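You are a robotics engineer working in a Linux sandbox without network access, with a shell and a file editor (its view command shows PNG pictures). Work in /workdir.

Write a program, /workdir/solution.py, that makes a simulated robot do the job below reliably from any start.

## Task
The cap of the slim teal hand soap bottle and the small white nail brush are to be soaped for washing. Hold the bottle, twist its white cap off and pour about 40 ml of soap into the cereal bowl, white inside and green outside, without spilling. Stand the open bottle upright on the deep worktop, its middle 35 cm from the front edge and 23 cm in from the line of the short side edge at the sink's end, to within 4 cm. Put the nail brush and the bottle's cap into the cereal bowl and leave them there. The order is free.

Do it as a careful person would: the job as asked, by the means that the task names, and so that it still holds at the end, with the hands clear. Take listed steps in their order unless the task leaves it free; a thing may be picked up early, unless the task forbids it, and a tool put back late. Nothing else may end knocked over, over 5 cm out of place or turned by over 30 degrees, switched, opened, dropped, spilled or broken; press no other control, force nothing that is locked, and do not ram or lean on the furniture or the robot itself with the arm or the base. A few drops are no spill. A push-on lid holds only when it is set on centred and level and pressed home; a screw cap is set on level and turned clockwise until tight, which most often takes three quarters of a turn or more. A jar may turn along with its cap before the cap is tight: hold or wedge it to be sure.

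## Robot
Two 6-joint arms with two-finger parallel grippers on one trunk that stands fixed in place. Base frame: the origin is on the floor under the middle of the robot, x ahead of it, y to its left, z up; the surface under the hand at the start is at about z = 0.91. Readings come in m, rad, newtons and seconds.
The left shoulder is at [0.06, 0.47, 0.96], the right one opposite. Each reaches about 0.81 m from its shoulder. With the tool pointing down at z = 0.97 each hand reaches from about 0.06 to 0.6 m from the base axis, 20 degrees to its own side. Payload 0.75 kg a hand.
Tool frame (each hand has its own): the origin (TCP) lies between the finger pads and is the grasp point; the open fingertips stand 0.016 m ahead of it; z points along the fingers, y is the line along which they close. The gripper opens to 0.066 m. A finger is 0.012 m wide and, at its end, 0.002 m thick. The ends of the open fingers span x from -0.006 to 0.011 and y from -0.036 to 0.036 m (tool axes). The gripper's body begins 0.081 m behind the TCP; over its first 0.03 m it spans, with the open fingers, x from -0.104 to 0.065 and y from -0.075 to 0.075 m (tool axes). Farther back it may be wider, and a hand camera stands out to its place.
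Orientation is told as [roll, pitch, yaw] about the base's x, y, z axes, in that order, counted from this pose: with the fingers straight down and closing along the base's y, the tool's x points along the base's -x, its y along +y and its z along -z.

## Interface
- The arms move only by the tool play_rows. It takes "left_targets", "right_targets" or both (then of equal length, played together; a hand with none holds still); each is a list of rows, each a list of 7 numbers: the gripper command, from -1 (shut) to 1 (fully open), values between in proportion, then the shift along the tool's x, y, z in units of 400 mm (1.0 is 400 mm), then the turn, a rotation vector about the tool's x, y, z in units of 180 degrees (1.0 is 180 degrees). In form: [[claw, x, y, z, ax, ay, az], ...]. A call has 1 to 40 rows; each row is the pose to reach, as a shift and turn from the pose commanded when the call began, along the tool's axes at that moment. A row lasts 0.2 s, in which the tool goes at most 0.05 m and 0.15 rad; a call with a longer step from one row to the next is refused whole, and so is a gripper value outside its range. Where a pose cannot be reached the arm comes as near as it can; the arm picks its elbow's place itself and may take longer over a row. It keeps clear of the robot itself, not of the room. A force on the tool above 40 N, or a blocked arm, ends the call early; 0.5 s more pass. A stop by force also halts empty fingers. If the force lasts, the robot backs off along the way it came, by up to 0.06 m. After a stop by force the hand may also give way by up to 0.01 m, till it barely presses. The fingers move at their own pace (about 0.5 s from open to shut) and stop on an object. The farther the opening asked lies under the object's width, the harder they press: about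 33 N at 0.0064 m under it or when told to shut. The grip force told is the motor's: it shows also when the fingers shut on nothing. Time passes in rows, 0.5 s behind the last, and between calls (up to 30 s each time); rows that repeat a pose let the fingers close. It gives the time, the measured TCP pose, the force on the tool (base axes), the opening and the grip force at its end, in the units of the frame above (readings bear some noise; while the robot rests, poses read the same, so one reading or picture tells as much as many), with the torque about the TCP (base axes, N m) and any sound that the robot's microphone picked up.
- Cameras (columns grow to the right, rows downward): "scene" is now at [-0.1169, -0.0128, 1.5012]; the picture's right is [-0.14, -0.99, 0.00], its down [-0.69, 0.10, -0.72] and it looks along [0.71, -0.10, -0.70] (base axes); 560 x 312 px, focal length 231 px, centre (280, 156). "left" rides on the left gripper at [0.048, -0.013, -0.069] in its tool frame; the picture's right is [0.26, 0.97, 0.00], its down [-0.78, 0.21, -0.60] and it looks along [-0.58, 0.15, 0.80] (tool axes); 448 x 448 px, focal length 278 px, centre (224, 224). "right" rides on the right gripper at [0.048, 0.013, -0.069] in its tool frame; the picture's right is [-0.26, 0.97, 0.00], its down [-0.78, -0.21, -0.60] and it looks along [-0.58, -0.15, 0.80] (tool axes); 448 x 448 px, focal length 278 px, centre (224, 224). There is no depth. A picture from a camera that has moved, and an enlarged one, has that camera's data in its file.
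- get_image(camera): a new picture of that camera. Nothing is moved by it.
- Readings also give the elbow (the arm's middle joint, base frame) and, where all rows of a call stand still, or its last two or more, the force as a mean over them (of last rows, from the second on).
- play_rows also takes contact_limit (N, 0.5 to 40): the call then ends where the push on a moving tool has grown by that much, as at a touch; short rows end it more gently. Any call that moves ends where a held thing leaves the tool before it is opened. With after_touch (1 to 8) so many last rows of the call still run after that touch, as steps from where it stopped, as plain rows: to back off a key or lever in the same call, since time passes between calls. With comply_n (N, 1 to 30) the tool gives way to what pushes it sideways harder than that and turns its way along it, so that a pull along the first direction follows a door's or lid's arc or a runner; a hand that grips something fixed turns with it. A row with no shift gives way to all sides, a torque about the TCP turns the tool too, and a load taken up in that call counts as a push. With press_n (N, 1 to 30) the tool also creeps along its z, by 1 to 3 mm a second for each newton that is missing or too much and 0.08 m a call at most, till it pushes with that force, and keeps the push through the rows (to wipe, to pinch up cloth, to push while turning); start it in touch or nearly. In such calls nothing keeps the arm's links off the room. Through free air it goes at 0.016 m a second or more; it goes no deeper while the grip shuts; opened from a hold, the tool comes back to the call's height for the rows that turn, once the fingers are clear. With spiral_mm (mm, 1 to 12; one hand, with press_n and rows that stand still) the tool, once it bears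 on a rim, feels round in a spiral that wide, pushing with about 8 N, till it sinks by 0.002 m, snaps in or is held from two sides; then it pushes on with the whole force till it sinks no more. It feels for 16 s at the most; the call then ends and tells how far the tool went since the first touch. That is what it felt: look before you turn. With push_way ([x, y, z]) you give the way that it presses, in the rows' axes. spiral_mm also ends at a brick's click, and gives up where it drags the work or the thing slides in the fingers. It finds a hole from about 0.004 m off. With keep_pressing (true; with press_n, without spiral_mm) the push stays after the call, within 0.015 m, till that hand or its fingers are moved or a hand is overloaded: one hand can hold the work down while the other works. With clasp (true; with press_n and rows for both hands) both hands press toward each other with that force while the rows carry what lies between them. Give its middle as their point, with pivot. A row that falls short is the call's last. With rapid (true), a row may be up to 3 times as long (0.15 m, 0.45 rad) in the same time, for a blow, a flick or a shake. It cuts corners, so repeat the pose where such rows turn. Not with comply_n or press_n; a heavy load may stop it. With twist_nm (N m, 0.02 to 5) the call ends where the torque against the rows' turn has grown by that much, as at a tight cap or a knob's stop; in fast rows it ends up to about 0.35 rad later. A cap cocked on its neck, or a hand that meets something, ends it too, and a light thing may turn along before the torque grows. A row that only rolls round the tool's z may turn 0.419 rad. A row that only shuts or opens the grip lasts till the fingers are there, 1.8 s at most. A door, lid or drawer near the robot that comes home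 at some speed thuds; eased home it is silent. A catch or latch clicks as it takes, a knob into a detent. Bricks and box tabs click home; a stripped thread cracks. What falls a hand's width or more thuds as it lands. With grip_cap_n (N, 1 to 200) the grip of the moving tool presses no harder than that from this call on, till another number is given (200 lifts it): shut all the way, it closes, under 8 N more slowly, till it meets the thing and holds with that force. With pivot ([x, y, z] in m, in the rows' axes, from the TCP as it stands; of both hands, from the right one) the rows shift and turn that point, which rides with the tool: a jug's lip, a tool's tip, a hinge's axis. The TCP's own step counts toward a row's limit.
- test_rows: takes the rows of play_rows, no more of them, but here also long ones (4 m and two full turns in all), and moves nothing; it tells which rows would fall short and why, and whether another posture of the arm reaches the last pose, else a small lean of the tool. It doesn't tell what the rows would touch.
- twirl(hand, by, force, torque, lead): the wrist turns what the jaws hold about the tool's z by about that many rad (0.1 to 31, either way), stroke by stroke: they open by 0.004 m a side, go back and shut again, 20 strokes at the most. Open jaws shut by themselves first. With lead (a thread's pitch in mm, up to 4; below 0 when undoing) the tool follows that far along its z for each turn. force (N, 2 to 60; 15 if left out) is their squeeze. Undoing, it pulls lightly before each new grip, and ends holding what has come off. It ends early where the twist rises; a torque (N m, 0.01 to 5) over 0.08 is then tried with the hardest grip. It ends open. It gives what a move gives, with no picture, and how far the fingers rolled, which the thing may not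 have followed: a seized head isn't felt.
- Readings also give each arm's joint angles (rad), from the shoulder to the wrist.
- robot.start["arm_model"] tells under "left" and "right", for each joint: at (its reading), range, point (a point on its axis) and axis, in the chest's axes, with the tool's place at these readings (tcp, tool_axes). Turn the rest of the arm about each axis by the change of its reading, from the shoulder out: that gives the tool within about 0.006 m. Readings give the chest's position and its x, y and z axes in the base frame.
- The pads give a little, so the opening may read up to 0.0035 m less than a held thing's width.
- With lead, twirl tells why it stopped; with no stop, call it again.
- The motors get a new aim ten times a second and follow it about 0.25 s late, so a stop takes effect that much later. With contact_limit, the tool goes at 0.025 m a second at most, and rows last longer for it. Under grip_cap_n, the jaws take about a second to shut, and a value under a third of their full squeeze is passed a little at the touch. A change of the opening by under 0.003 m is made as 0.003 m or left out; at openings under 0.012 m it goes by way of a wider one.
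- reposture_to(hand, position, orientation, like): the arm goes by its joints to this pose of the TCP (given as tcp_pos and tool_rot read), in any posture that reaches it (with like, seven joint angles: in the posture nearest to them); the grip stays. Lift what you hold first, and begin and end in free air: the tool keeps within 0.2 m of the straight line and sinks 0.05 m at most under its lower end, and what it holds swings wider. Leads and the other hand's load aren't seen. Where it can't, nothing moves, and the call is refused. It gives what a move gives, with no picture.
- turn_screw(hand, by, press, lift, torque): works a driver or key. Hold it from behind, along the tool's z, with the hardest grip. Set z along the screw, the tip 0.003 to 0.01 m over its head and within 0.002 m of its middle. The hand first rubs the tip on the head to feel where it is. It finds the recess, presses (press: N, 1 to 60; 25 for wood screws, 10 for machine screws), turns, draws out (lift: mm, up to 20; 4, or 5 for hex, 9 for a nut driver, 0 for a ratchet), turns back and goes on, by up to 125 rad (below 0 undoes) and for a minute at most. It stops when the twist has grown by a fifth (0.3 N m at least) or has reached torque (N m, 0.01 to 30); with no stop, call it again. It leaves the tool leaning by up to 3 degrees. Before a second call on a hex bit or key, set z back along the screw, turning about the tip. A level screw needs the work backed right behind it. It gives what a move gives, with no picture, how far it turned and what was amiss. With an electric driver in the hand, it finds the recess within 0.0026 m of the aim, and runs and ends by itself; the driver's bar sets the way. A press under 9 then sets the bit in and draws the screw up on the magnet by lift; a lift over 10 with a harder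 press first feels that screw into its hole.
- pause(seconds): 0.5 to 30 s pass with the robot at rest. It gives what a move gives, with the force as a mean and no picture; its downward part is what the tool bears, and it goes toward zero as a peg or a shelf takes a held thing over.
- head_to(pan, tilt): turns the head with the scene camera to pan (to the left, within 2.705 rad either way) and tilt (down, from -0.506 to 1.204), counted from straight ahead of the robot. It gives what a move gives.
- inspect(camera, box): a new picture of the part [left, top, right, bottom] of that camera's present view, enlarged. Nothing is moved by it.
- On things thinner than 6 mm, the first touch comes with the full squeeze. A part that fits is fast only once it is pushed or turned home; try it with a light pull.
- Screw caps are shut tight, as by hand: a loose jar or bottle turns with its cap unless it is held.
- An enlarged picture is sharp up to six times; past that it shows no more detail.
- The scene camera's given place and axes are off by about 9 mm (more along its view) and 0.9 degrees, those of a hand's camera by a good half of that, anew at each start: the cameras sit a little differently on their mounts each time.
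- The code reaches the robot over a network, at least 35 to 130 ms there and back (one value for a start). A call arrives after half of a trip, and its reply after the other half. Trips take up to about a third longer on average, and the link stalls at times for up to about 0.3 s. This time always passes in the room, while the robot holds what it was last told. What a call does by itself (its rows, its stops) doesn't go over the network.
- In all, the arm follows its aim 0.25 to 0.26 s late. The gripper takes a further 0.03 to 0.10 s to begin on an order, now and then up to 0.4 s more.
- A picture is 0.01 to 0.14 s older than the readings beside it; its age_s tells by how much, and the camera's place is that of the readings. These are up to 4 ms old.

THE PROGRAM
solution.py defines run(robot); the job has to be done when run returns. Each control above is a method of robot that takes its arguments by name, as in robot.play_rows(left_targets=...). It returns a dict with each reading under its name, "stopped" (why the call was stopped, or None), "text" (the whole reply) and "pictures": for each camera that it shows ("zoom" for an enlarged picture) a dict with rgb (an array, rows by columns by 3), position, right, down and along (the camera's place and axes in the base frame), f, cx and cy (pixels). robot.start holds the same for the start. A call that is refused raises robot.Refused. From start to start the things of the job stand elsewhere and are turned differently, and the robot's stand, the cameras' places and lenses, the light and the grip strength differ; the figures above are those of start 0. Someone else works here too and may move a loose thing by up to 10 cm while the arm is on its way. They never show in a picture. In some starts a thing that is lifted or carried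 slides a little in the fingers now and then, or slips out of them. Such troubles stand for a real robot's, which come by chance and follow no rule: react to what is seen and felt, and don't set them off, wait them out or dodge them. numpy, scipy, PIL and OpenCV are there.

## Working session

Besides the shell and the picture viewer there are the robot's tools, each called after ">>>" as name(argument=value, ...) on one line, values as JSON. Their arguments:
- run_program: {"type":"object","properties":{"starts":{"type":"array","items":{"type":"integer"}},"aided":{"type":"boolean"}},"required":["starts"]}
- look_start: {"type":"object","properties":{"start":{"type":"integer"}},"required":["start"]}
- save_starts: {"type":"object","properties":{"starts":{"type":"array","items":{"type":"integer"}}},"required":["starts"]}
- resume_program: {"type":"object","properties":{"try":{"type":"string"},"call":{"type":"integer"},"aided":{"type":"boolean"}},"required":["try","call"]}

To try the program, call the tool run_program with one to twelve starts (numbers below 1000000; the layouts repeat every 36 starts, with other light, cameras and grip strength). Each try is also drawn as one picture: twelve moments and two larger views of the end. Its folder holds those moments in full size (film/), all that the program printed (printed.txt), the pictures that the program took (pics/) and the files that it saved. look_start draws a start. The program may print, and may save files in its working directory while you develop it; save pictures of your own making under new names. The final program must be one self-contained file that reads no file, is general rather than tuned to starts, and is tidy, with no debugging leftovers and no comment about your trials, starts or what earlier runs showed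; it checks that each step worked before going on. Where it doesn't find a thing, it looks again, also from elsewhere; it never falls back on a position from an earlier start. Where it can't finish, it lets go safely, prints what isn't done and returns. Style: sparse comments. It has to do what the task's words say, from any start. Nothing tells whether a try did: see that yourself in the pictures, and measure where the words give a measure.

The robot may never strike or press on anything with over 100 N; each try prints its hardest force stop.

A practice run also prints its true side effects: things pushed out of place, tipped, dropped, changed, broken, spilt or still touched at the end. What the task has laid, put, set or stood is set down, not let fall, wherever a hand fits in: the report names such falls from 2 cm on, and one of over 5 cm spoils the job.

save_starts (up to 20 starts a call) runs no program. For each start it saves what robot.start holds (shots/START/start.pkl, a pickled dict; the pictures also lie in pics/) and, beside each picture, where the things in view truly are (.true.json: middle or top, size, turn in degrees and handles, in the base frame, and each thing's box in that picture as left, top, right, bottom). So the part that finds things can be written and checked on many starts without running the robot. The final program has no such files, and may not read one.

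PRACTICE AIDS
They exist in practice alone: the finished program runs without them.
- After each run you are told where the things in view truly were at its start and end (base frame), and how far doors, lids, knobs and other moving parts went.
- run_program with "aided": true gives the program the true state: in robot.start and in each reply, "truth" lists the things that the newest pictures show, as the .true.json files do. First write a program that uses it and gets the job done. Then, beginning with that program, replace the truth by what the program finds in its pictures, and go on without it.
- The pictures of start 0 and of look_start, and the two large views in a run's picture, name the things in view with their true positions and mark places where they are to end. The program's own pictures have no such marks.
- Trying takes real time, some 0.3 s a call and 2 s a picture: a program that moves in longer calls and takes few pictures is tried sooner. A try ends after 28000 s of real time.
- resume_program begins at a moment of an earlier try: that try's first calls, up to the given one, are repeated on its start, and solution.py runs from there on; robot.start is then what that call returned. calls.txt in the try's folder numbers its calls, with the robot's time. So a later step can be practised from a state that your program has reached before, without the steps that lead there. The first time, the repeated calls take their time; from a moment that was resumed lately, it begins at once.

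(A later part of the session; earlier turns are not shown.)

```bash
cd /workdir; cat src/g_room.py src/h_plan.py src/i_seek.py
```

```text
# ---------------------------------------------------------------- keeping clear

Way = namedtuple("Way", "score hand joints poses")
PARK = np.array([0.0, -0.5, 1.75, 0.0, 1.6, 0.0])
FOREARM_SHARES, FOREARM_RADII = np.array([0.0, 0.16, 0.33, 0.5, 0.7, 0.9]), [0.05, 0.055, 0.055, 0.04, 0.035, 0.035]
BOWL_SECTION = np.vstack([np.linspace((0, WALL_HEIGHT[0]), (WALL_RADIUS[0], WALL_HEIGHT[0]), 10),
                          np.column_stack([WALL_RADIUS + 0.001, WALL_HEIGHT])[::-3]])
CELL = 0.004
SLIDE = 0.02


def hand_balls(hand, opening):
    """Balls (x, y, z, radius) that fill a hand, in its tool frame. The fingertips may pass closer than the rest."""
    finger = [(0.002, 0.001, 0.012, -0.006), (0.002, 0.002, -0.004, 0.002)]
    finger += [(k * x, y, z, r) for k in (-1, 1) for x, y, z, r in
               ((0.008, 0.006, -0.025, 0.008), (0.014, 0.012, -0.05, 0.014), (0.012, 0.02, -0.072, 0.018))]
    fingers = [(x, k * (opening / 2 + y), z, r) for k in (-1, 1) for x, y, z, r in finger]
    rail = [(x, y, -0.096, 0.019) for x in (-0.014, 0.014) for y in (-0.058, -0.02, 0.02, 0.058)]
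    camera = [(0.05, -0.013 * SIDE[hand], -0.078, 0.017)]
    motor = [(-0.055, 0, -0.115, 0.022), (-0.09, -0.008, -0.112, 0.025), (-0.09, 0.008, -0.112, 0.025)]
    return np.array(fingers + rail + camera + motor + [(0, 0, z, 0.035) for z in (-0.13, -0.165)])


def arm_balls(hand, q, opening, load=None):
    """Centres, for each row of joint angles, and radii of the balls of an arm and of what it holds."""
    elbow, wrist, tool = arm_points(hand, np.atleast_2d(q))
    own = hand_balls(hand, opening)
    if load:
        own = np.vstack([own, np.column_stack(load[0].balls_at(load[1]))])
    forearm = wrist[:, None] + FOREARM_SHARES[:, None] * (elbow - wrist)[:, None]
    return np.concatenate([tool.apply(own[:, :3]), forearm], 1), np.append(own[:, 3], FOREARM_RADII)


def ball_gap(balls, others):
    """For each row of balls, the least distance from the others."""
    centres, radii = balls
    gaps = cdist(centres.reshape(-1, 3), others[0].reshape(-1, 3)) - others[1]
    return (gaps.min(1).reshape(centres.shape[:-1]) - radii).min(-1)


def ease(margin, gap=1.0):
    """From 0 (won't do) to 1 (ample room for the joints and round the hand)."""
    return np.minimum(ramp(margin, 0.1, 0.35), ramp(gap, 0.004, 0.025))


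class Room:
    """What the arms have to keep clear of."""

    def __init__(self, arms, bowl, loose):
        self.arms, self.bowl, self.loose = arms, bowl, loose
        self.corner, self.bare, self.layers = None, None, []

    def chart(self, view, corner):
        """Whatever isn't bare worktop or a thing of the job is clutter: low where the work is, taller around it."""
        self.corner = corner
        points = grid(corner - 0.1, corner + [0.8, 1.3, 0], CELL)
        x, y, _ = np.moveaxis(points - corner, -1, 0)
        known = [part for thing in self.loose if thing.pose for part in thing.parts_at(thing.pose) +
                 [thing.pose.apply(ring(thing.radius, thing.radius, 0))]]
        if self.bowl.pose:
            known.append(self.bowl.pose.apply(np.vstack([RIM, ring(0.07, 0.07, 0.01)])))
        free = np.maximum(view.bare, cv2.dilate(view.mask(known), np.ones((9, 9))) / np.float32(255))
        used = ndimage.binary_opening((view.read(free, points) < 0.5) & (x > 0.02) & (y > 0.02), np.ones((3, 3)))
        bulky = ndimage.binary_opening(used & (view.read(view.pale, points) < 0.3), np.ones((4, 4)))
        bulky |= ndimage.binary_erosion(ndimage.binary_fill_holes(used), np.ones((17, 17)))
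        heights = {0.05: bulky, 0.11: used & (y > WORK_WIDTH + 0.03), 0.27: used & (x > WORK_DEPTH + 0.04) | (x > 0.6)}
        self.layers = [(top, np.float32(ndimage.distance_transform_edt(~cells) * CELL))
                       for top, cells in heights.items() if cells.any()]
        self.bare = np.float32(ndimage.distance_transform_edt(~used & (x > 0) & (y > 0)) * CELL)

    def cells(self, image, points):
        return sample(image, (points - self.corner + 0.1)[..., 1::-1] / CELL)

    def load(self, hand):
        return next(((thing, thing.hold) for thing in self.loose if thing.hand == hand), None)

    def present(self, hand):
        arm = self.arms[hand]
        return arm_balls(hand, arm.aim, arm.width(), self.load(hand))

    def standing_things(self, but=None):
        return [thing for thing in self.loose if thing.pose and not thing.hand and thing is not but]

    def on_worktop(self, but=None):
        """The same, and the bowl."""
        return [self.bowl] * bool(self.bowl.pose and self.bowl is not but) + self.standing_things(but)

    def whereabouts(self, thing):
        return self.arms[thing.hand].pose() * thing.hold if thing.hand else thing.pose

    def could_meet(self, hand, path, thing):
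        """For each row of joint angles, whether the thing could be in the arm's way if someone had moved it."""
        centres, radii = arm_balls(hand, path, FULL_OPENING, self.load(hand))
        near = np.linalg.norm((centres - thing.pose.p)[..., :2], axis=-1) - radii < thing.radius + 0.11
        return (near & (centres[..., 2] - radii < TABLE + thing.height + 0.02)).any(-1)

    def gap(self, balls, but=None):
        """For each row of balls, the least distance from the worktop and what stands on it."""
        points, radii = balls
        height = points[..., 2] - TABLE
        gaps = height
        for top, distance in self.layers:
            gaps = np.minimum(gaps, np.hypot(self.cells(distance, points), np.maximum(height - top, 0)))
        if self.bowl.pose:
            section = np.stack([np.linalg.norm((points - self.bowl.pose.p)[..., :2], axis=-1), height], -1)
            gaps = np.minimum(gaps, cdist(section.reshape(-1, 2), BOWL_SECTION).min(1).reshape(gaps.shape))
        things = [ball_gap(balls, thing.balls_at(thing.pose)) for thing in self.standing_things(but)]
        return np.min([(gaps - radii).min(-1), *things], 0)

    def elbow_room(self, thing, places):
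        """How far a thing at these places would stand from the other things of the job."""
        gaps = [np.linalg.norm((places - t.pose.p)[..., :2], axis=-1) - t.radius for t in self.on_worktop(thing)]
        return np.min([np.ones(len(places)), *gaps], 0) - thing.radius

    def rate(self, hand, poses, opening, but=None, load=None, spare=None):
        """The way through an array of tool poses, or None; spare(balls) may tell of one more gap."""
        tracks = [q for q in (track(hand, poses, bend) for bend in (1, -1)) if q is not None]
        if not tracks:
            return None
        q = max(tracks, key=lambda q: ease(joint_margin(q).min()) + 0.1 * (q[0, 4] * self.arms[hand].aim[4] > 0))
        balls = arm_balls(hand, q, opening, load)
        score = float(ease(joint_margin(q).min(), min(self.gap(balls, but).min(), spare(balls).min() if spare else 1.0)))
        return Way(score, hand, q, poses) if score > 0 else None

    def best_way(self, hand, ends, likings, judge, opening, but=None):
        """The best of the ways that judge(end) finds for an array of tool poses, or None."""
        q = [solve_arm(hand, ends, bend) for bend in (1, -1)]
        q = np.where((joint_margin(q[0]) > joint_margin(q[1]))[:, None], *q)
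        bounds = np.where(ease(joint_margin(q)) > 0, ease(joint_margin(q)) + likings, -np.inf)
        order = np.argsort(-bounds)[:np.isfinite(bounds).sum()]
        best, floor, judged = None, -np.inf, 0
        for batch in np.split(order, np.arange(300, len(order), 300)):
            if not len(batch) or bounds[batch[0]] <= floor or judged > 300:
                break
            room = ease(joint_margin(q[batch]), self.gap(arm_balls(hand, q[batch], opening), but))
            for bound, k in sorted(zip((room + likings[batch])[room > 0], batch[room > 0]), reverse=True):
                if bound > floor:
                    way, judged = judge(ends[k]), judged + 1
                    if way and way.score + likings[k] > floor:
                        best = way._replace(score=way.score + likings[k])
                        floor = best.score + 0.02
        return best

    def route(self, hand, goal):
        """Rows of joint angles that lead to the goal, with the bottle kept fairly upright."""
        arm, load, other = self.arms[hand], self.load(hand), self.present(OTHER[hand])
        bottle = load and isinstance(load[0], Bottle)
        most_tilt = np.pi if not bottle else 1.0 if load[0].capped else 0.5

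        def gap(q):
            balls = arm_balls(hand, q, max(arm.width(), arm.opening()), load)
            gaps = [self.gap(balls), ball_gap(balls, other)]
            if bottle:
                gaps.append(self.gap(load[0].balls_at((tool_at(hand, np.atleast_2d(q)) * load[1]).shifted(-SLIDE * UP))))
            return np.min(gaps)

        def tilt(q):
            return np.arccos(np.clip((tool_at(hand, q) * load[1]).R[..., 2, 2], -1, 1)).max() if load else 0.0

        ends = [tool_at(hand, q) for q in (arm.aim, goal)]
        halfway = through(ends, 0.15, 0.7, WRIST)
        poses = [pose.shifted(up * UP + back * unit((SHOULDER[hand] - pose.p) * [1, 1, 0]))
                 for pose in ends + [halfway[k] for k in range(1, len(halfway.p) - 1)]
                 for up, back in ((0, 0), (0.05, 0), (0.11, 0), (0.18, 0), (0.03, 0.08), (0.11, 0.08), (0.2, 0.14))]
        stops = [q for pose in poses for q in (solve_arm(hand, pose, 1), solve_arm(hand, pose, -1))]
        stops = np.array([arm.aim, goal, PARK] + [q for q in stops if joint_margin(q) > 0.09])
        gaps = [min(gap(arm.aim) - 0.003, 0.03), min(gap(goal) - 0.003, 0.03)] + [0.03] * (len(stops) - 2)
        tilts = [max(tilt(q) + 0.05, most_tilt) for q in stops[:2]] + [most_tilt] * (len(stops) - 2)
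        usable = [0, 1] + [k for k in range(2, len(stops)) if tilt(stops[k]) < most_tilt and gap(stops[k]) > 0.03]
        queue, reached = [(0.0, [0])], set()
        while queue:
            cost, path = heapq.heappop(queue)
            k = path[-1]
            if k in reached:
                continue
            if k:
                line = joint_line(stops[path[-2]], stops[k], 0.04)
                if tilt(line) > max(tilts[path[-2]], tilts[k]) or gap(line) < min(gaps[path[-2]], gaps[k]):
                    continue
            if k == 1:
                legs = zip(stops[path], stops[path[1:]])
                return np.vstack([joint_line(a, b, 0.05 if bottle else 0.08)[1:] for a, b in legs])
            reached.add(k)
            for j in set(usable) - reached:
                length = np.linalg.norm((stops[j] - stops[k]) * [1, 1, 0.7, 0.3, 0.4, 0.2])
                heapq.heappush(queue, (cost + 0.1 + length, path + [j]))
        raise Trouble(f"no clear way for the {hand} arm")


# ---------------------------------------------------------------- ways of doing each step

POUR_TILTS = np.arange(0, 105, 7.5) * DEGREE
CAP_GRASP = Pose(CAP_SEAT.p + 0.0185 * UP, TOOL_DOWN)
CAP_OPENING, CAP_STROKE = 0.042, 0.8


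def lowered(thing, poses, floor):
    """The poses, raised or lowered till the thing rests on floor(level places, reach)."""
    centres, radii = thing.balls_at(poses)
    return poses.shifted((floor(centres, radii) + radii - centres[..., 2]).max(-1)[:, None] * UP)


def leaning(thing, hold, x, y, yaw, lean):
    """Poses of a held thing, tilted about the line along which the fingers close."""
    return standing(x, y, yaw) * Pose(np.zeros((len(x), 3)), turn(hold.R[1], lean))


def pouring(bowl, hold, style, tilts):
    """Tool poses that tip the bottle sideways with its lip over the bowl."""
    yaw, way, height, short = style
    R = turn(heading(yaw), way * tilts) @ turn(UP, yaw - bearing(hold.R[2]))
    over = RIM_HEIGHT + height + 0.165 * np.maximum(np.cos(tilts) - 0.12, 0)
    lips = bowl.p + 0.012 * heading(yaw - way * np.pi / 2) - short * heading(yaw) + over[:, None] * UP
    return Pose(lips - R @ LIP, R) * hold.inv()


def blocked(eye, points, balls):
    """Which of the points the balls hide from the eye."""
    centres, radii = balls[0].reshape(-1, 3) - eye, np.resize(balls[1], balls[0].size // 3)
    rays = (points - eye) / np.linalg.norm(points - eye, axis=1)[:, None]
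    return (np.sum(centres ** 2, 1) - (rays @ centres.T) ** 2 < (np.abs(radii) + 0.006) ** 2).any(1)


class Planner:
    """Finds, for each step, the way that leaves most room. Each method gives a Way or None."""

    def __init__(self, room, eyes):
        self.room, self.eyes = room, eyes

    def on_worktop(self, hand, thing, tool):
        """In along the fingers to a thing that stands on the worktop and up with it, or the same backward."""
        poses = through([tool.backed(thing.back), tool, tool.shifted(thing.lift * UP)])
        return self.room.rate(hand, poses, thing.opening, but=thing)

    def picks(self, thing, pose, hand, options):
        """The (way, grasp) pairs for taking the thing at that pose, best first."""
        found = []
        for grasp in options:
            tool = pose * grasp.tool
            if np.linalg.norm(tool.apply(WRIST) - SHOULDER[hand]) < UPPER_ARM + FOREARM:
                way = self.on_worktop(hand, thing, tool)
                if way:
                    found.append((way._replace(score=way.score + grasp.liking), grasp))
        return sorted(found, key=lambda pair: -pair[0].score)

    def set_down(self, hand, thing, hold, places, likings):
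        k, yaw, lean = choices(range(len(places)), np.arange(24) * np.pi / 12, thing.leans)
        k = k.astype(int)
        poses = lowered(thing, leaning(thing, hold, *places[k, :2].T, yaw, lean), lambda centres, radii: TABLE)
        return self.room.best_way(hand, poses * hold.inv(), likings[k] - 0.5 * np.abs(lean),
                                  lambda tool: self.on_worktop(hand, thing, tool), thing.opening, thing)

    def to_goal(self, hand, bottle, hold):
        offsets = np.vstack([np.zeros(3), ring(0.01, 0.01, 0, n=8), ring(0.02, 0.02, 0, n=8)])
        places = self.room.corner + GOAL_FROM_CORNER + offsets
        free = (self.room.elbow_room(bottle, places) > 0.008) & (self.room.cells(self.room.bare, places) > 0.035)
        if free.any():
            return self.set_down(hand, bottle, hold, places[free], -35 * np.linalg.norm(offsets[free], axis=1))

    def aside(self, hand, thing, hold, takers):
        """Sets a thing down where one of the takers, (hand, grasps) pairs, can pick it up; with none, anywhere."""
        room = self.room
        places = grid(room.corner + 0.06, room.corner + [0.4, 0.5, 0], 0.035).reshape(-1, 3)
        places = places[(room.cells(room.bare, places) > thing.radius + 0.025) & (room.elbow_room(thing, places) > 0.03)]
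        if not len(places):
            return None
        likings = 4 * np.minimum(room.elbow_room(thing, places) - 0.11, 0)
        likings -= 0.3 * np.linalg.norm(places - room.arms[hand].aimed().p, axis=1)
        if not isinstance(thing, Bottle):
            likings += 4 * np.minimum(np.linalg.norm(places - room.corner - GOAL_FROM_CORNER, axis=1) - 0.16, 0)
        if not takers:
            return self.set_down(hand, thing, hold, places, likings)
        k, yaw, lean = choices(range(len(places)), np.arange(16) * np.pi / 8, thing.leans)
        k = k.astype(int)
        upright = standing(*places[k, :2].T, yaw)
        reach = [joint_margin(solve_arm(taker, upright * grasp.tool, 1 - 2 * side))
                 for taker, options in takers for grasp in options for side in (0, 1)]
        likings = likings[k] - 0.5 * np.abs(lean) - np.where(np.max(reach, 0) > 0.12, 0, np.inf)
        poses = lowered(thing, leaning(thing, hold, *places[k, :2].T, yaw, lean), lambda centres, radii: TABLE)

        def judge(tool):
            way, left = self.on_worktop(hand, thing, tool), self.left_at(thing, tool * hold)
            onward = way and [pick[0].score for taker, options in takers for pick in self.picks(thing, left, taker, options)]
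            return way._replace(score=min(way.score, max(onward))) if onward else None

        return room.best_way(hand, poses * hold.inv(), likings, judge, thing.opening, thing)

    @staticmethod
    def left_at(thing, pose):
        """Where a thing that is let go at that pose comes to stand."""
        return standing(*pose.apply(thing.middle)[:2], pose.yaw())

    def sunk_at(self, thing, pose):
        """Where a thing that is let go at that pose comes to lie in the bowl."""
        bowl = self.room.bowl.pose.p
        off = (pose.apply(thing.middle) - bowl) * [1, 1, 0]
        off = unit(off) * min(np.linalg.norm(off), max(0.034 - thing.radius, 0.008))
        return standing(*(bowl + off)[:2], pose.yaw(), WALL_HEIGHT[0])

    def into_bowl(self, hand, thing, hold):
        room, bowl = self.room, self.room.bowl.pose
        spots = bowl.apply(np.vstack([np.zeros(3), ring(0.012, 0.012, 0, n=6), ring(0.025, 0.025, 0, n=8),
                                      ring(0.04, 0.04, 0, n=10)]))
        k, yaw, lean, roll = choices(range(len(spots)), np.arange(16) * np.pi / 8, np.arange(-3, 4) / 4, (0, -0.3, 0.3))
        poses = leaning(thing, hold, *spots[k.astype(int), :2].T, yaw, lean)
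        poses = poses * Pose(np.zeros((len(k), 3)), turn(hold.R[2], roll)) * Pose(-thing.middle)

        def floor(centres, radii):
            out = np.linalg.norm((centres - bowl.p)[..., :2], axis=-1) + 0.6 * radii
            return TABLE + np.interp(out, WALL_RADIUS, WALL_HEIGHT) + 0.004

        poses = lowered(thing, poses, floor)
        likings = -0.3 * np.abs(lean) - 0.5 * np.abs(roll)
        if isinstance(thing, Cap):
            likings += 12 * np.minimum(np.linalg.norm(spots - bowl.p, axis=1), 0.025)[k.astype(int)] - 0.3
        k, spare = choices(range(len(k)), (0.0, 0.006, 0.012, 0.019))
        poses, likings = poses[k.astype(int)].shifted(spare[:, None] * UP), likings[k.astype(int)]
        for other in room.loose:
            if other.sunk_at and other is not thing:
                likings += 40 * np.minimum(ball_gap(thing.balls_at(poses), other.balls_at(other.sunk_at)) - 0.001, 0)
        fall = poses.apply(thing.middle)[:, 2] - thing.middle[2] - TABLE - WALL_HEIGHT[0]
        likings -= np.interp(fall, [0.009, 0.017, 0.04], [0, 0.2, 1.5], right=np.inf)
        rise, opening = (RIM_HEIGHT + 0.01) * UP, thing.loose_opening
        return room.best_way(hand, poses * hold.inv(), likings, lambda tool: room.rate(
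            hand, through([tool.shifted(rise), tool], 0.012), opening, thing), opening, thing)

    def pour(self, hand, bottle, hold):
        """The way's poses are the style that pouring takes; those that leave the puddle in view come first."""
        room, bowl, eye, best = self.room, self.room.bowl.pose, self.eyes.whole.pose.p, None
        puddle = bowl.apply(ring(0.043, 0.043, 0.019))
        puddle = puddle[(puddle - bowl.p) @ unit((bowl.p - eye) * [1, 1, 0]) > -0.012]
        for height, short, swing, way in product((0.055, 0.07, 0.09), (0.0, 0.012, 0.024), np.arange(-7, 8) * 0.15, (1, -1)):
            liking = -8 * (height - 0.07) - 14 * (short - 0.012) - 0.1 * abs(swing)
            if best and best.score > 1 + liking:
                continue
            style = bearing(bowl.p - SHOULDER[hand]) + swing, way, height, short
            found = room.rate(hand, pouring(bowl, hold, style, POUR_TILTS), 0.03, bottle, (bottle, hold))
            if found:
                hidden = blocked(eye, puddle, arm_balls(hand, found.joints[10:13], 0.03, (bottle, hold)))
                score = found.score + liking - 0.7 * ramp(hidden.mean(), 0.1, 0.7)
                if not best or score > best.score:
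                    best = found._replace(score=score, poses=style)
        return best

    def on_cap(self, hand, bottle_pose, holder_balls):
        """Down on the cap and through a stroke; the way's poses are the seat halfway through the stroke."""
        best = None
        for roll in np.arange(12) * np.pi / 6:
            seat = bottle_pose * CAP_GRASP * Pose(np.zeros(3), turn(UP, roll))
            if seat.R[:, 0] @ (holder_balls[0][0, -6] - seat.p) > -0.1:
                continue
            a, b = [seat * Pose(np.zeros(3), turn(UP, angle)) for angle in (CAP_STROKE, -CAP_STROKE)]
            way = self.room.rate(hand, through([seat.backed(0.06), seat, a, seat, b, b.backed(0.05)], 0.03, 0.25),
                                 CAP_OPENING, spare=lambda balls: ball_gap(balls, holder_balls) + 0.016)
            if way and (not best or way.score > best.score):
                best = way._replace(poses=seat)
        return best

    def uncap(self, hand, bottle, hold):
        """Holds the bottle out to the other hand; the way's poses are that hand's way."""
        room, other = self.room, OTHER[hand]
        x, y, lift, swing, tilt = choices(room.corner[0] + np.arange(0.05, 0.26, 0.05), np.arange(-0.15, 0.21, 0.05),
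                                          (0.05, 0.075, 0.11), np.arange(-0.75, 0.8, 0.25), (0.0, 0.2, 0.4, 0.6))
        y = -SIDE[hand] * y
        yaw = np.arctan2(y - SHOULDER[hand][1], x - SHOULDER[hand][0]) + swing - bearing(hold.R[2])
        axis = np.cross(UP, hold.R[2])
        poses = standing(x, y, yaw, lift + 0.087) * Pose(np.zeros((len(x), 3)), turn(unit(axis), tilt)) * Pose(-0.087 * UP)
        reach = SHOULDER[other] - poses.apply(CAP_GRASP.apply(WRIST))
        likings = -0.4 * tilt - 2 * lift - 0.3 * np.abs(swing) - 5 * np.maximum(room.corner[1] + 0.06 - y, 0)
        likings -= np.where(np.linalg.norm(reach, axis=1) < 0.59, 0, np.inf)

        def judge(tool):
            way = room.rate(hand, through([tool, tool]), 0.03, bottle, (bottle, hold))
            partner = way and self.on_cap(other, tool * hold, arm_balls(hand, way.joints[0], 0.03))
            return partner and way._replace(score=min(way.score, partner.score), poses=partner)

        return room.best_way(hand, poses * hold.inv(), likings, judge, 0.03, bottle)

    def out_of_way(self, hand):
        """A posture that holds the bottle upright at the arm's own side."""
        thing, hold = self.room.load(hand)
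        swing, reach, lift = choices((0.0, 0.25, 0.5, 0.75), (0.42, 0.5), (0.1, 0.16, 0.24))
        yaw = -SIDE[hand] * swing
        poses = standing(SHOULDER[hand][0] + reach * np.cos(yaw), SHOULDER[hand][1] + reach * np.sin(yaw),
                         yaw - bearing(hold.R[2]), lift)
        way = self.room.best_way(hand, poses * hold.inv(), -swing - lift, lambda tool: self.room.rate(
            hand, through([tool, tool]), 0.03, thing, (thing, hold), lambda b: self.room.gap(b) - 0.01), 0.03)
        return way.joints[0] if way else self.room.arms[hand].aim

    def viewpoint(self, hand, point, yaw):
        """Aims the hand's camera at a point from above, looking about along yaw."""
        swing, down, distance = choices(np.arange(-1.2, 1.3, 0.3), (0.5, 0.7, 0.9), (0.26, 0.32, 0.4))
        R = np.array([tool_axes(yaw + s, d + 0.64) for s, d in zip(swing, down)])
        ends = Pose(point - R @ np.array([0.048, 0, -0.069]) - distance[:, None] * (R @ np.array([-0.58, 0, 0.81])), R)
        room, likings = self.room, -0.5 * np.abs(swing) - 0.3 * np.abs(down - 0.7) - distance
        return room.best_way(hand, ends, likings, lambda tool: room.rate(
            hand, through([tool, tool]), FULL_OPENING, None, room.load(hand), lambda b: room.gap(b) - 0.02), FULL_OPENING)


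# ---------------------------------------------------------------- keeping track of things

class Finder:
    """Finds the things of the job in pictures, knowing where the others are."""

    def __init__(self, room, eyes):
        self.room, self.eyes = room, eyes

    def clear_for(self, view, thing):
        """The pixels that neither the robot nor the other things of the job take up."""
        room, parts = self.room, []
        for other in [room.bowl, *room.loose]:
            pose = other is not thing and not other.astray and room.whereabouts(other)
            if pose and view.shows(pose.apply(other.middle), -view.size[0] / 3):
                parts += other.parts_at(pose)
        return view.clear * (cv2.dilate(view.mask(parts), np.ones((3, 3))) == 0)

    def close_up(self, thing, near):
        return self.eyes.zoom(near + thing.middle, 0.42)

    def spot(self, view, thing, near, reach):
        """The thing's pose in this view, within reach of a place, or None."""
        clear = self.clear_for(view, thing)
        score, pose = search(view, clear, thing, near, reach, 0.004, thing.yaws)
        if np.abs(pose.p - near)[:2].max() > reach - 0.006:
            score, pose = search(view, clear, thing, pose.p, 0.024, 0.004, thing.yaws)
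        pose, share = fit_standing(view, thing, pose)
        return pose if score * share > self.proof_needed(view, thing, pose) else None

    def proof_needed(self, view, thing, pose):
        """Among clutter a thing has to show better than on the bare worktop."""
        room = self.room
        if room.bare is None:
            return 0.45
        behind = view.on_level(view.project(pose.p + 0.02 * UP), TABLE)
        if room.cells(room.bare, pose.p) < 0.008 or room.cells(room.bare, behind) < 0.002:
            return 0.55
        return 0.45 if not thing.plausible(view, pose) else 0.22 if thing.fallen else 0.3

    def respot(self, view, thing):
        """The same for a thing that should still stand as it did, of which less need show."""
        clear, reach = self.clear_for(view, thing), 0.004 if isinstance(thing, Bottle) else 0.016
        score, pose = search(view, clear, thing, thing.pose.p, reach, 0.004, [thing.pose.yaw()])
        pose, share = fit_standing(view, thing, pose, thing.pose)
        return pose if score * share > 0.18 and span(pose.p, thing.pose.p) < 0.02 else None

    def from_head(self, thing, near, reach=0.04):
        return self.spot(self.close_up(thing, near), thing, near, reach)

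    def scan(self, thing, view=None):
        """Tries the likeliest places of the work area that a view, or else the head, shows."""
        corner = self.room.corner
        view = view or self.eyes.zoom(corner + [0.25, 0.3, 0.03], 0.95)
        clear = self.clear_for(view, thing)
        tiles = grid(corner + 0.06, corner + [WORK_DEPTH - 0.05, WORK_WIDTH, 0], 0.125).reshape(-1, 3)
        found = [search(view, clear, thing, tile, 0.064, 0.008, thing.yaws) for tile in tiles]
        found = sorted((f for f in found if f[0] > 0.2), key=lambda f: -f[0] - 0.1 * thing.plausible(view, f[1]))
        for _, rough in found[:4]:
            pose = self.spot(view, thing, rough.p, 0.04) if view.close else self.from_head(thing, rough.p)
            if pose:
                return pose

    def vacated(self, view, thing):
        """Whether bare worktop shows where the thing should be."""
        middle = thing.pose.apply(thing.middle)
        if not view.shows(middle, -view.size[0] / 8):
            return False
        depth = ndimage.distance_transform_edt(view.mask(thing.parts_at(thing.pose)))
        core = depth > 0.15 * thing.radius * view.pixels_per_metre(middle)
        return core.any() and (view.bare * self.clear_for(view, thing))[core].mean() > (0.45 if view.close else 0.22)

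    def moved(self, thing, hand=None):
        """Whether the head, or an empty hand, sees that a thing has left its place. One that is hidden hasn't."""
        view = self.close_up(thing, thing.pose.p)
        if self.respot(view, thing):
            return False
        pose = self.spot(view, thing, thing.pose.p, 0.1)
        if pose:
            return span(pose.p, thing.pose.p) > 0.02
        if self.vacated(view, thing):
            return True
        view = hand and not self.room.load(hand) and self.eyes.look(hand)
        return bool(view) and self.vacated(view, thing) and not self.respot(view, thing)

    def follow_rim(self, view):
        """Refits the bowl, of which much may be hidden; tells whether it still stands there."""
        bowl = self.room.bowl
        pose, share = fit_standing(view, bowl, bowl.pose)
        if share > 0.3:
            bowl.pose = pose
        return share > 0.3

    def gauge(self, bottle):
        """The millilitres in the bowl, or None where the puddle is hidden."""
        bowl = self.room.bowl
        view = self.eyes.zoom(bowl.pose.p + 0.04 * UP, 0.3)
        pose, share = fit_rim(view, bowl.pose)
        if share < 0.3 or span(pose.p, bowl.pose.p) > 0.02:
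            bowl.astray = True
            raise Trouble("the bowl isn't where it was")
        hidden = cv2.dilate(view.mask(bottle.parts_at(self.room.whereabouts(bottle))), np.ones((25, 25))) > 0
        return soap_in_bowl(view, pose, hidden)

    def hold_of(self, bottle):
        """The bottle's pose in the hand as the head sees it, or None where its broad side doesn't show."""
        tool, head = self.room.arms[bottle.hand].pose(), self.eyes.whole
        middle = (tool * bottle.hold).apply(bottle.middle)
        if abs(tool.R[:, 1] @ heading(bearing(middle - head.pose.p))) < 0.5 or not head.shows(middle, 20):
            return None
        view = self.eyes.zoom(middle, 0.42)
        hold, sureness = fit_held(view, self.clear_for(view, bottle), bottle, tool)
        return hold if sureness > 0.33 else None
```

```bash
cd /workdir; cat sim.py; cat src/x_dev.py; cat lg.py
```

```text
"""Plan-level simulation: kinematic body, true sight."""
import pickle,glob,time,sys,builtins
src=''.join(open(f).read() for f in sorted(glob.glob('/workdir/src/[a-k]_*.py'))); exec(compile(src,'sol','exec'),globals())
np.set_printoptions(suppress=True,linewidth=190,precision=2)
L=pickle.load(open('layouts.pkl','rb'))
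def mk(d):
    v=View.__new__(View); v.__dict__.update(d); v.pose=Pose(*v.pose); v.close=False; return v
D={int(r.split('start')[1]):{k:mk(d) for k,d in V.items()} for r,T,V in pickle.load(open('sc.pkl','rb'))}
class FArm(Arm):
    def __init__(s,h): s.hand=h; s.aim=PARK.copy(); s.grip=1.; s.way_out=[]; s.in_step=True; s.w=.066
    def pose(s): return s.aimed()
    def width(s): return s.w
class FBody(Body):
    def __init__(s): s.arms={h:FArm(h) for h in HANDS}; s.rows=0
    def play(s,h,path): s.arms[h].aim=np.array(path[-1]); s.rows+=len(path)+3
    def reposture(s,h,q): s.arms[h].aim=np.array(q)
    def settle(s,*a): s.rows+=8
    def call(s,*a,**k): pass
    def set_grip(s,h,w): a=s.arms[h]; a.grip=2*w/FULL_OPENING-1; a.w=max(w,.027); return a.w
class FFinder:
    looks=0
    def moved(s,*a): s.looks+=1; return False
    def hold_of(s,b): return None
    def close_up(s,*a): return None
    def spot(s,v,t,*a): return t.pose
    def respot(s,v,t): return t.pose
    def from_head(s,t,*a): return t.pose
    def follow_rim(s,v): return True
class SJob(Job):
    def __init__(s,i,seed=None):
        s.body=FBody(); s.arms=s.body.arms; s.log=[]; s.low=9
        s.bowl,s.bottle,s.cap,s.brush=Bowl(),Bottle(),Cap(),Brush(); room=s.room=Room(s.arms,s.bowl,[s.bottle,s.cap,s.brush])
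        def put(l): s.bowl.pose=standing(*l['bowl']); s.bottle.pose=standing(*l['bottle'],np.radians(l['byaw'])); s.brush.pose=standing(*l['brush'],np.radians(l['nyaw']))
        j=i if i in D else 0
        put(L[j]); v=D[j]['scene']; v.grade(worktop_tint(v)); room.chart(v,np.r_[L[j]['corner'],TABLE]); room.corner=np.r_[L[i]['corner'],TABLE]; put(L[i])
        class E:
            whole=v
            def look(h): return 1
        s.eyes=E; s.plan=Planner(room,E); s.finder=FFinder(); s.ready=True; s.checked=False; s.poured=0; s.flow_tilt=1.2; s.note=''
        if seed:
            rng=np.random.default_rng(seed*100+i); t=[s.bowl,s.bottle,s.brush][(seed+i)%3]
            for _ in range(200):
                d=heading(rng.uniform(0,7))*rng.uniform(.05,.1); p=(t.pose.p+d)[None]
                if room.elbow_room(t,p)[0]>.02 and room.cells(room.bare,p)[0]>t.radius+.01 and (t is s.bottle or span(p[0],s.goal())>t.radius+.05) and p[0,0]<room.corner[0]+.42:
                    t.pose=standing(*p[0,:2],t.pose.yaw()+rng.uniform(-.2,.2)); s.note='%s->%s'%(t.name[:4],p[0,:2]); break
    def reach_cap(s,h,seat): s.body.move(h,seat); s.arms[h].way_out=[seat.backed(.06)]
    def twist_off(s,h,x): s.body.set_grip(h,0); s.body.rows+=150
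    def soap_poured(s,sp): return max(s.poured,(np.degrees(s.flow_tilt)-87)*10)
    def lower(s,h,tool): s.body.move(h,tool); return tool
    def check_sunk(s,t,h,at):
        t.sunk_at,t.pose=s.plan.sunk_at(t,at),None; s.leave(h); m=at.apply(t.middle)
        s.log.append('f%.0f/r%.0f'%((m[2]-t.middle[2]-TABLE-WALL_HEIGHT[0])*1000,span(m,s.bowl.pose.p)*1000))
    def pick(s,t,h,o):
        w,g=s.plan.picks(t,t.pose,h,o)[0]; s.log.append('%s+%s%.1f'%(h[0].upper(),t.name[:2],w.score-g.liking)); s.low=min(s.low,w.score-g.liking); Job.pick(s,t,h,o)
    def put_down(s,t,w): s.log.append('-%s%.1f'%(t.name[:2],w.score)); Job.put_down(s,t,w)
    def fetch(s,t,f,o):
        w=Job.fetch(s,t,f,o); s.log.append('%s%s%.1f'%(t.hand[0],f.__name__[:4],w.score)); return w
def one(a):
    global print
    i,seed=a; j=SJob(i,seed); t0=time.process_time(); out=[]
    print=lambda *a: (j.log.append('['+' '.join(a).replace('Trouble in ','')[:90]+']'), out.append(a))
    try: j.run()
    except Exception as e:
        import traceback; j.log.append(traceback.format_exc()); out.append(['Not done'])
    bad=any('Not done' in a[0] for a in out)
    return ('FAIL' if bad else 'warn' if out else 'ok  '),'%2d/%d %s cpu%.0f t%.0f looks%d off%.0f | '%(i,seed,j.note,time.process_time()-t0,j.body.rows*.2,j.finder.looks,span(j.bottle.pose.p,j.goal())*1000)+' '.join(j.log)
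if __name__=='__main__':
    from multiprocessing import Pool
    seeds=[int(x) for x in sys.argv[1].split(',')]; starts=[int(x) for x in sys.argv[2].split(',')] if len(sys.argv)>2 else range(36)
    with Pool(2) as p:
        for r in p.imap(one,[(i,s) for s in seeds for i in starts]): builtins.print(*r,flush=True)


# ======== development logging ========
import pickle, time, traceback, builtins
np.set_printoptions(suppress=True, linewidth=200, precision=3)
NAMES = {'bottle': 'hand soap bottle', 'cap': 'lid', 'nail brush': 'nail brush', 'bowl': 'cereal bowl'}
DEV = dict(n=0, truth={}, job=None, log=[], when={}, text=[], limit=900, share=0, score=0)
class Abort(BaseException): pass
def say(*a):
    j = DEV['job']; DEV['text'].append(' '.join(['[%3d %5.1f]' % (DEV['n'], j.body.state['time_s'])] + [str(x) for x in a]))
def print(*a):
    say('##', *a); builtins.print('%.0f' % DEV['job'].body.state['time_s'], *[str(x)[:110] for x in a])
def tr(name): return DEV['truth'].get(NAMES[name])
def err(thing, pose):
    t = tr(thing.name)
    if not t or not pose: return ''
    return 'err %s yaw %.0f' % (np.round((pose.p - t['centre'])[:2] * 1000), np.degrees(wrap(pose.yaw() - np.radians(t['yaw']), np.pi)) if len(thing.yaws) > 1 else 0)
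_call = Body.call
def call(self, control, **kw):
    if self.state['time_s'] > DEV['limit']: raise Abort()
    DEV['n'] += 1
    r = _call(self, control, **kw)
    j = DEV['job']
    if r.get('stopped') or 'out of reach' in r.get('text', '') or 'sound' in r or 'heard' in r.get('text',''):
        say('!!', control, r.get('stopped'), r.get('sound'), [l for l in r['text'].split('\n') if not l.startswith(('left_', 'right_', 'chest', 'head', 'time'))])
    for h in HANDS:
        w = r.get(h + '_width'); load = j.room.load(h)
        if w is not None and load and abs(w - DEV.get('w' + h, w)) > 0.001: say('   width', h, load[0].name, DEV['w' + h], '->', w)
        if w is not None: DEV['w' + h] = w
    if control in ('get_image', 'inspect'):
        for t in r.get('truth', []):
            if t['name'] == 'deep worktop': DEV['top'] = t.get('top') or t.get('centre')
            if t['name'] in NAMES.values():
                th = next(x for x in (j.bottle, j.cap, j.brush, j.bowl) if NAMES[x.name] == t['name'])
                old = DEV['truth'].get(t['name']); DEV['truth'][t['name']] = dict(t, n=DEV['n'])
                hand = th.hand or (th is j.cap and j.bottle.capped and j.bottle.hand)
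                if th.hand:
                    P = j.arms[th.hand].pose(); mid = {'bottle': .081, 'cap': .0075, 'nail brush': .019}[th.name]
                    d = (np.array(t['centre']) - (P * th.hold).apply(mid * UP)) @ P.R * 1000
                    tilt = np.degrees(np.arccos(np.clip((P * th.hold).R[2, 2], -1, 1)))
                    last = DEV['when'].get(th.name)
                    if last is None or np.abs(last - d).max() > 2.5:
                        say('   held', th.name, 'off (tool axes)', np.round(d), 'tilt true/own', t['tilt'], round(tilt), 'w', j.arms[th.hand].width()); DEV['when'][th.name] = d
                elif old and not hand and th.name not in DEV['when'] and (np.abs(np.array(old['centre']) - t['centre']).max() > 0.003 or abs(old['tilt'] - t['tilt']) > 3):
                    say('   MOVED', th.name, old['centre'], '->', t['centre'], 'yaw', old['yaw'], t['yaw'], 'tilt', t['tilt'])
                elif not hand and th.name in DEV['when']:
                    del DEV['when'][th.name]; say('   left', th.name, t['centre'], 'yaw', t['yaw'], 'tilt', t['tilt'], 'meant', (th.pose or th.sunk_at).p)
    return r
Body.call = call
def wrapped(cls, name, fmt=None, pre=None):
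    f = getattr(cls, name)
    def g(self, *a, **k):
        if pre: pre(self, *a)
        elif not fmt: say('>', name, *[getattr(x, 'name', x if isinstance(x, str) else '%.2f' % x.score if isinstance(x, Way) else '') for x in a])
        r = f(self, *a, **k)
        if fmt: fmt(self, r, *a)
        return r
    setattr(cls, name, g)
for n in ('prepare', 'pick', 'put_down', 'uncap', 'pour', 'stand_bottle', 'sink', 'check_result'): wrapped(Job, n)
_search, _fit, _fitcap = search, fit_standing, fit_cap
def search(*a):
    r = _search(*a); DEV['score'] = r[0]; return r
def fit_standing(*a):
    r = _fit(*a); DEV['share'], DEV['fit'] = r[1], r[0]; return r
def keep(kind, view, **k):
    DEV['log'].append(dict(kind=kind, n=DEV['n'], rgb=view.rgb.astype(np.uint8), f=view.f, centre=view.centre, pose=(view.pose.p, view.pose.R), close=view.close,
                           tint=view.tint, truth=dict(DEV['truth']), **k))
_grade = View.grade
def grade(self, tint):
    self.tint = tint; return _grade(self, tint)
View.grade = grade
def fit_cap(view, seat, reach):
    r = _fitcap(view, seat, reach); t = tr('cap')
    say('   cap shift', np.round(r[0] @ seat.R * 1000, 1), 'share %.2f' % r[1], 'err', t and np.round((seat.apply(.0075 * UP) + r[0] - t['centre']) @ seat.R * 1000))
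    keep('cap', view, reach=reach, seat=(seat.p, seat.R), shift=r[0]); return r
def _spot(self, r, view, thing, near, reach, least=0):
    e = err(thing, DEV['fit']); t = tr(thing.name)
    if view.close or not r or (t and span(r.p, t['centre']) > 0.012) or span(r.p, near) > 0.015:
        say('   spot' if reach else '   respot', thing.name, 'hand' if view.close else 'head', 'OK' if r else 'no', 'score %.2f share %.2f' % (DEV['score'], DEV['share']), 'shift', np.round((DEV['fit'].p - near)[:2] * 1000), e)
        keep('spot', view, thing=thing.name, near=near, reach=reach, fit=(DEV['fit'].p, DEV['fit'].R), ok=bool(r), capped=DEV['job'].bottle.capped)
    if LEVEL and view.close and r and reach and thing.name == 'bottle' and thing.capped and not DEV.get('before'):
        DEV['before'] = level_shot(DEV['job'], min(HANDS, key=lambda h: np.linalg.norm(DEV['job'].arms[h].pose().p - view.pose.p)), view, r, 'before')
wrapped(Finder, 'spot', _spot)
wrapped(Finder, 'respot', lambda self, r, view, thing: _spot(self, r, view, thing, thing.pose.p, 0))
wrapped(Finder, 'vacated', lambda self, r, view, thing: r and say('   VACATED', thing.name, 'hand' if view.close else 'head'))
def _rim(self, r, view):
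    if view.close or not r: say('   rim', 'hand' if view.close else 'head', r, 'share %.2f' % DEV['share'], err(self.room.bowl, DEV['fit']))
    keep('rim', view, fit=(DEV['fit'].p, DEV['fit'].R))
wrapped(Finder, 'follow_rim', _rim)
def _gauge(self, r, b):
    say('   gauge', r and round(r, 1), 'dip %.1f' % DEV.get('dip', 0), 'rim %.2f z %.1f' % (DEV['share'], DEV['rimz']))
wrapped(Finder, 'gauge', _gauge)
_held = fit_held
def fit_held(view, clear, thing, tool):
    r = _held(view, clear, thing, tool)
    say('   seat', np.round((r[0].apply(thing.middle) - thing.hold.apply(thing.middle)) * 1000), 'deg %.0f' % np.degrees(rot_vector(r[0].R @ thing.hold.R.T)[1]), 'sure %.2f' % r[1])
    keep('held', view, thing=thing.name, tool=(tool.p, tool.R), hold=(thing.hold.p, thing.hold.R), fit=(r[0].p, r[0].R), capped=thing.capped)
    return r
_lies = lies_in_soap
def lies_in_soap(view, bowl, thing):
    r = _lies(view, bowl, thing); say('   in soap', thing.name, 'hand' if view.close else 'head', r)
    keep('sunk', view, thing=thing.name, fit=(bowl.p, bowl.R), at=(thing.sunk_at.p, thing.sunk_at.R)); return r
wrapped(Job, 'calibrate', lambda self, r, h: say('   zero', h, np.round(np.degrees(self.arms[h].zero), 1), 'mount', np.round(self.eyes.mount[h].p * 1000, 1)))
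wrapped(Body, 'set_grip', lambda self, r, h, w: say('   grip', h, w, r, 'lag', np.round((self.arms[h].pose().p - self.arms[h].aimed().p) * 1000)))
wrapped(Spout, 'dip', lambda self, r, t: DEV.update(dip=np.degrees(t)))
def true_corner():
    t = DEV.get('top'); return np.array([t[0] - .39, t[1] - .65, .91]) if t else np.zeros(3)
def _errs(self, r):
    say('   errors corner', np.round((self.room.corner - true_corner())[:2] * 1000), *[t.name + ' ' + err(t, t.pose) for t in (self.bowl, self.bottle, self.brush)], 'head', np.round(self.eyes.mount['scene'].p * 1000, 1))
wrapped(Job, 'survey', _errs); wrapped(Job, 'align_head', _errs)
_fitrim = fit_rim
def fit_rim(view, bowl):
    r = _fitrim(view, bowl); DEV['share'] = r[1]; DEV['rimz'] = (r[0].p[2] - TABLE) * 1000; keep('rim', view, fit=(r[0].p, r[0].R)); return r
def _move(self, r, hand, *poses):
    import sys
    f = sys._getframe(2)
    if f.f_code.co_name == 'lower':
        say('   down', np.round((self.arms[hand].aimed().p - f.f_locals['tool'].p)[2] * 1000), 'lag', np.round((self.arms[hand].pose().p - self.arms[hand].aimed().p) * 1000, 1))
wrapped(Body, 'move', _move)
def level_shot(job, hand, v, pose, tag):
    c = v.project(pose.apply(.07 * UP)); h = 0.1 * v.pixels_per_metre(pose.apply(.07 * UP)); c = np.clip(c, h, 448 - h)
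    z = job.eyes.placed(hand, View(job.body.call('inspect', camera=hand, box=[*(c - h).tolist(), *(c + h).tolist()])['pictures']['zoom']))
    keep('level', z, tag=tag, thing='bottle', capped=job.bottle.capped, fit=(pose.p, pose.R)); return True
def level_after(job):
    b = job.bottle
    k = [(abs(wrap(b.pose.yaw() + f - bearing(b.pose.p - SHOULDER[h]))), h, b.pose.yaw() + f) for h in HANDS for f in (0, np.pi)]
    _, hand, yaw = min(k)
    v = job.look_from_hand(hand, b.pose.apply(b.middle), yaw)
    if v: level_shot(job, hand, v, job.finder.spot(v, b, b.pose.p, 0.03) or b.pose, 'after')
    job.park(hand)
def run(robot):
    job = DEV['job'] = Job(robot)
    try:
        job.run()
        keep('end', job.eyes.zoom(job.bowl.pose.p + 0.04 * UP, 0.3), fit=(job.bowl.pose.p, job.bowl.pose.R)); job.eyes.look('scene')
        say('END poured', job.poured, 'goal', job.goal(), {k: (t['centre'], t['tilt']) for k, t in DEV['truth'].items()})
        builtins.print('END %.0f s, poured %.1f' % (job.body.state['time_s'], job.poured), 'off goal %.0f' % (1000 * span(np.array(tr('bottle')['centre']), true_corner() + GOAL_FROM_CORNER)) if tr('bottle') else '')
        if LEVEL and not job.bottle.hand: level_after(job)
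    except BaseException as e:
        say(traceback.format_exc()); builtins.print('CRASH', repr(e))
    pickle.dump(DEV['log'], open('log.pkl', 'wb')); open('dev.txt', 'w').write('\n'.join(DEV['text']) + '\n')
LEVEL = True
import pickle, numpy as np, cv2, sys, glob
src=''.join(open(f).read() for f in sorted(glob.glob('/workdir/src/[a-k]_*.py')))
exec(compile(src,'sol','exec'),globals())
np.set_printoptions(suppress=True, linewidth=200, precision=3)
NAMES = {'bottle': 'hand soap bottle', 'cap': 'lid', 'nail brush': 'nail brush', 'bowl': 'cereal bowl'}
def load(run):
    return pickle.load(open('/workdir/runs/%s/log.pkl'%run,'rb'))
def view_of(e):
    v=View.__new__(View); v.rgb=e['rgb'].astype(np.float32); v.f=e['f']; v.centre=e['centre']; v.pose=Pose(*e['pose']); v.close=e['close']
    v.size=np.array(v.rgb.shape[1::-1]); return v.grade(e['tint'])
def thing_of(e):
    t={'bottle':Bottle,'cap':Cap,'nail brush':Brush,'bowl':Bowl}[e.get('thing','bowl')]()
    if t.name=='bottle' and not e.get('capped',True): t.lose_cap()
    return t
def true_pose(e,t):
    x=e['truth'].get(NAMES[t.name])
    return x and standing(*x['centre'][:2],np.radians(x['yaw']))
def draw(img,v,parts,col):
    m=v.mask(parts); c,_=cv2.findContours(m,cv2.RETR_EXTERNAL,cv2.CHAIN_APPROX_NONE); cv2.drawContours(img,c,-1,col,1); return img
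def grey(a): return np.ascontiguousarray(np.repeat(np.uint8(np.clip(a,0,1)*255)[...,None],3,2))
def sheet(imgs,cols,path,w=448):
    imgs=[cv2.resize(np.ascontiguousarray(i),(w,int(i.shape[0]*w/i.shape[1])),interpolation=cv2.INTER_AREA) for i in imgs]
    rows=[]
    for k in range(0,len(imgs),cols):
        r=imgs[k:k+cols]; h=max(i.shape[0] for i in r)
        r=[np.pad(i,((0,h-i.shape[0]),(0,0),(0,0))) for i in r]+[np.zeros((h,w,3),np.uint8)]*(cols-len(r))
        rows.append(np.hstack(r))
    cv2.imwrite(path,np.vstack(rows)[...,::-1])
def label(img,s):
    cv2.putText(img,s,(3,14),cv2.FONT_HERSHEY_SIMPLEX,0.5,(255,255,0),1); return img
```

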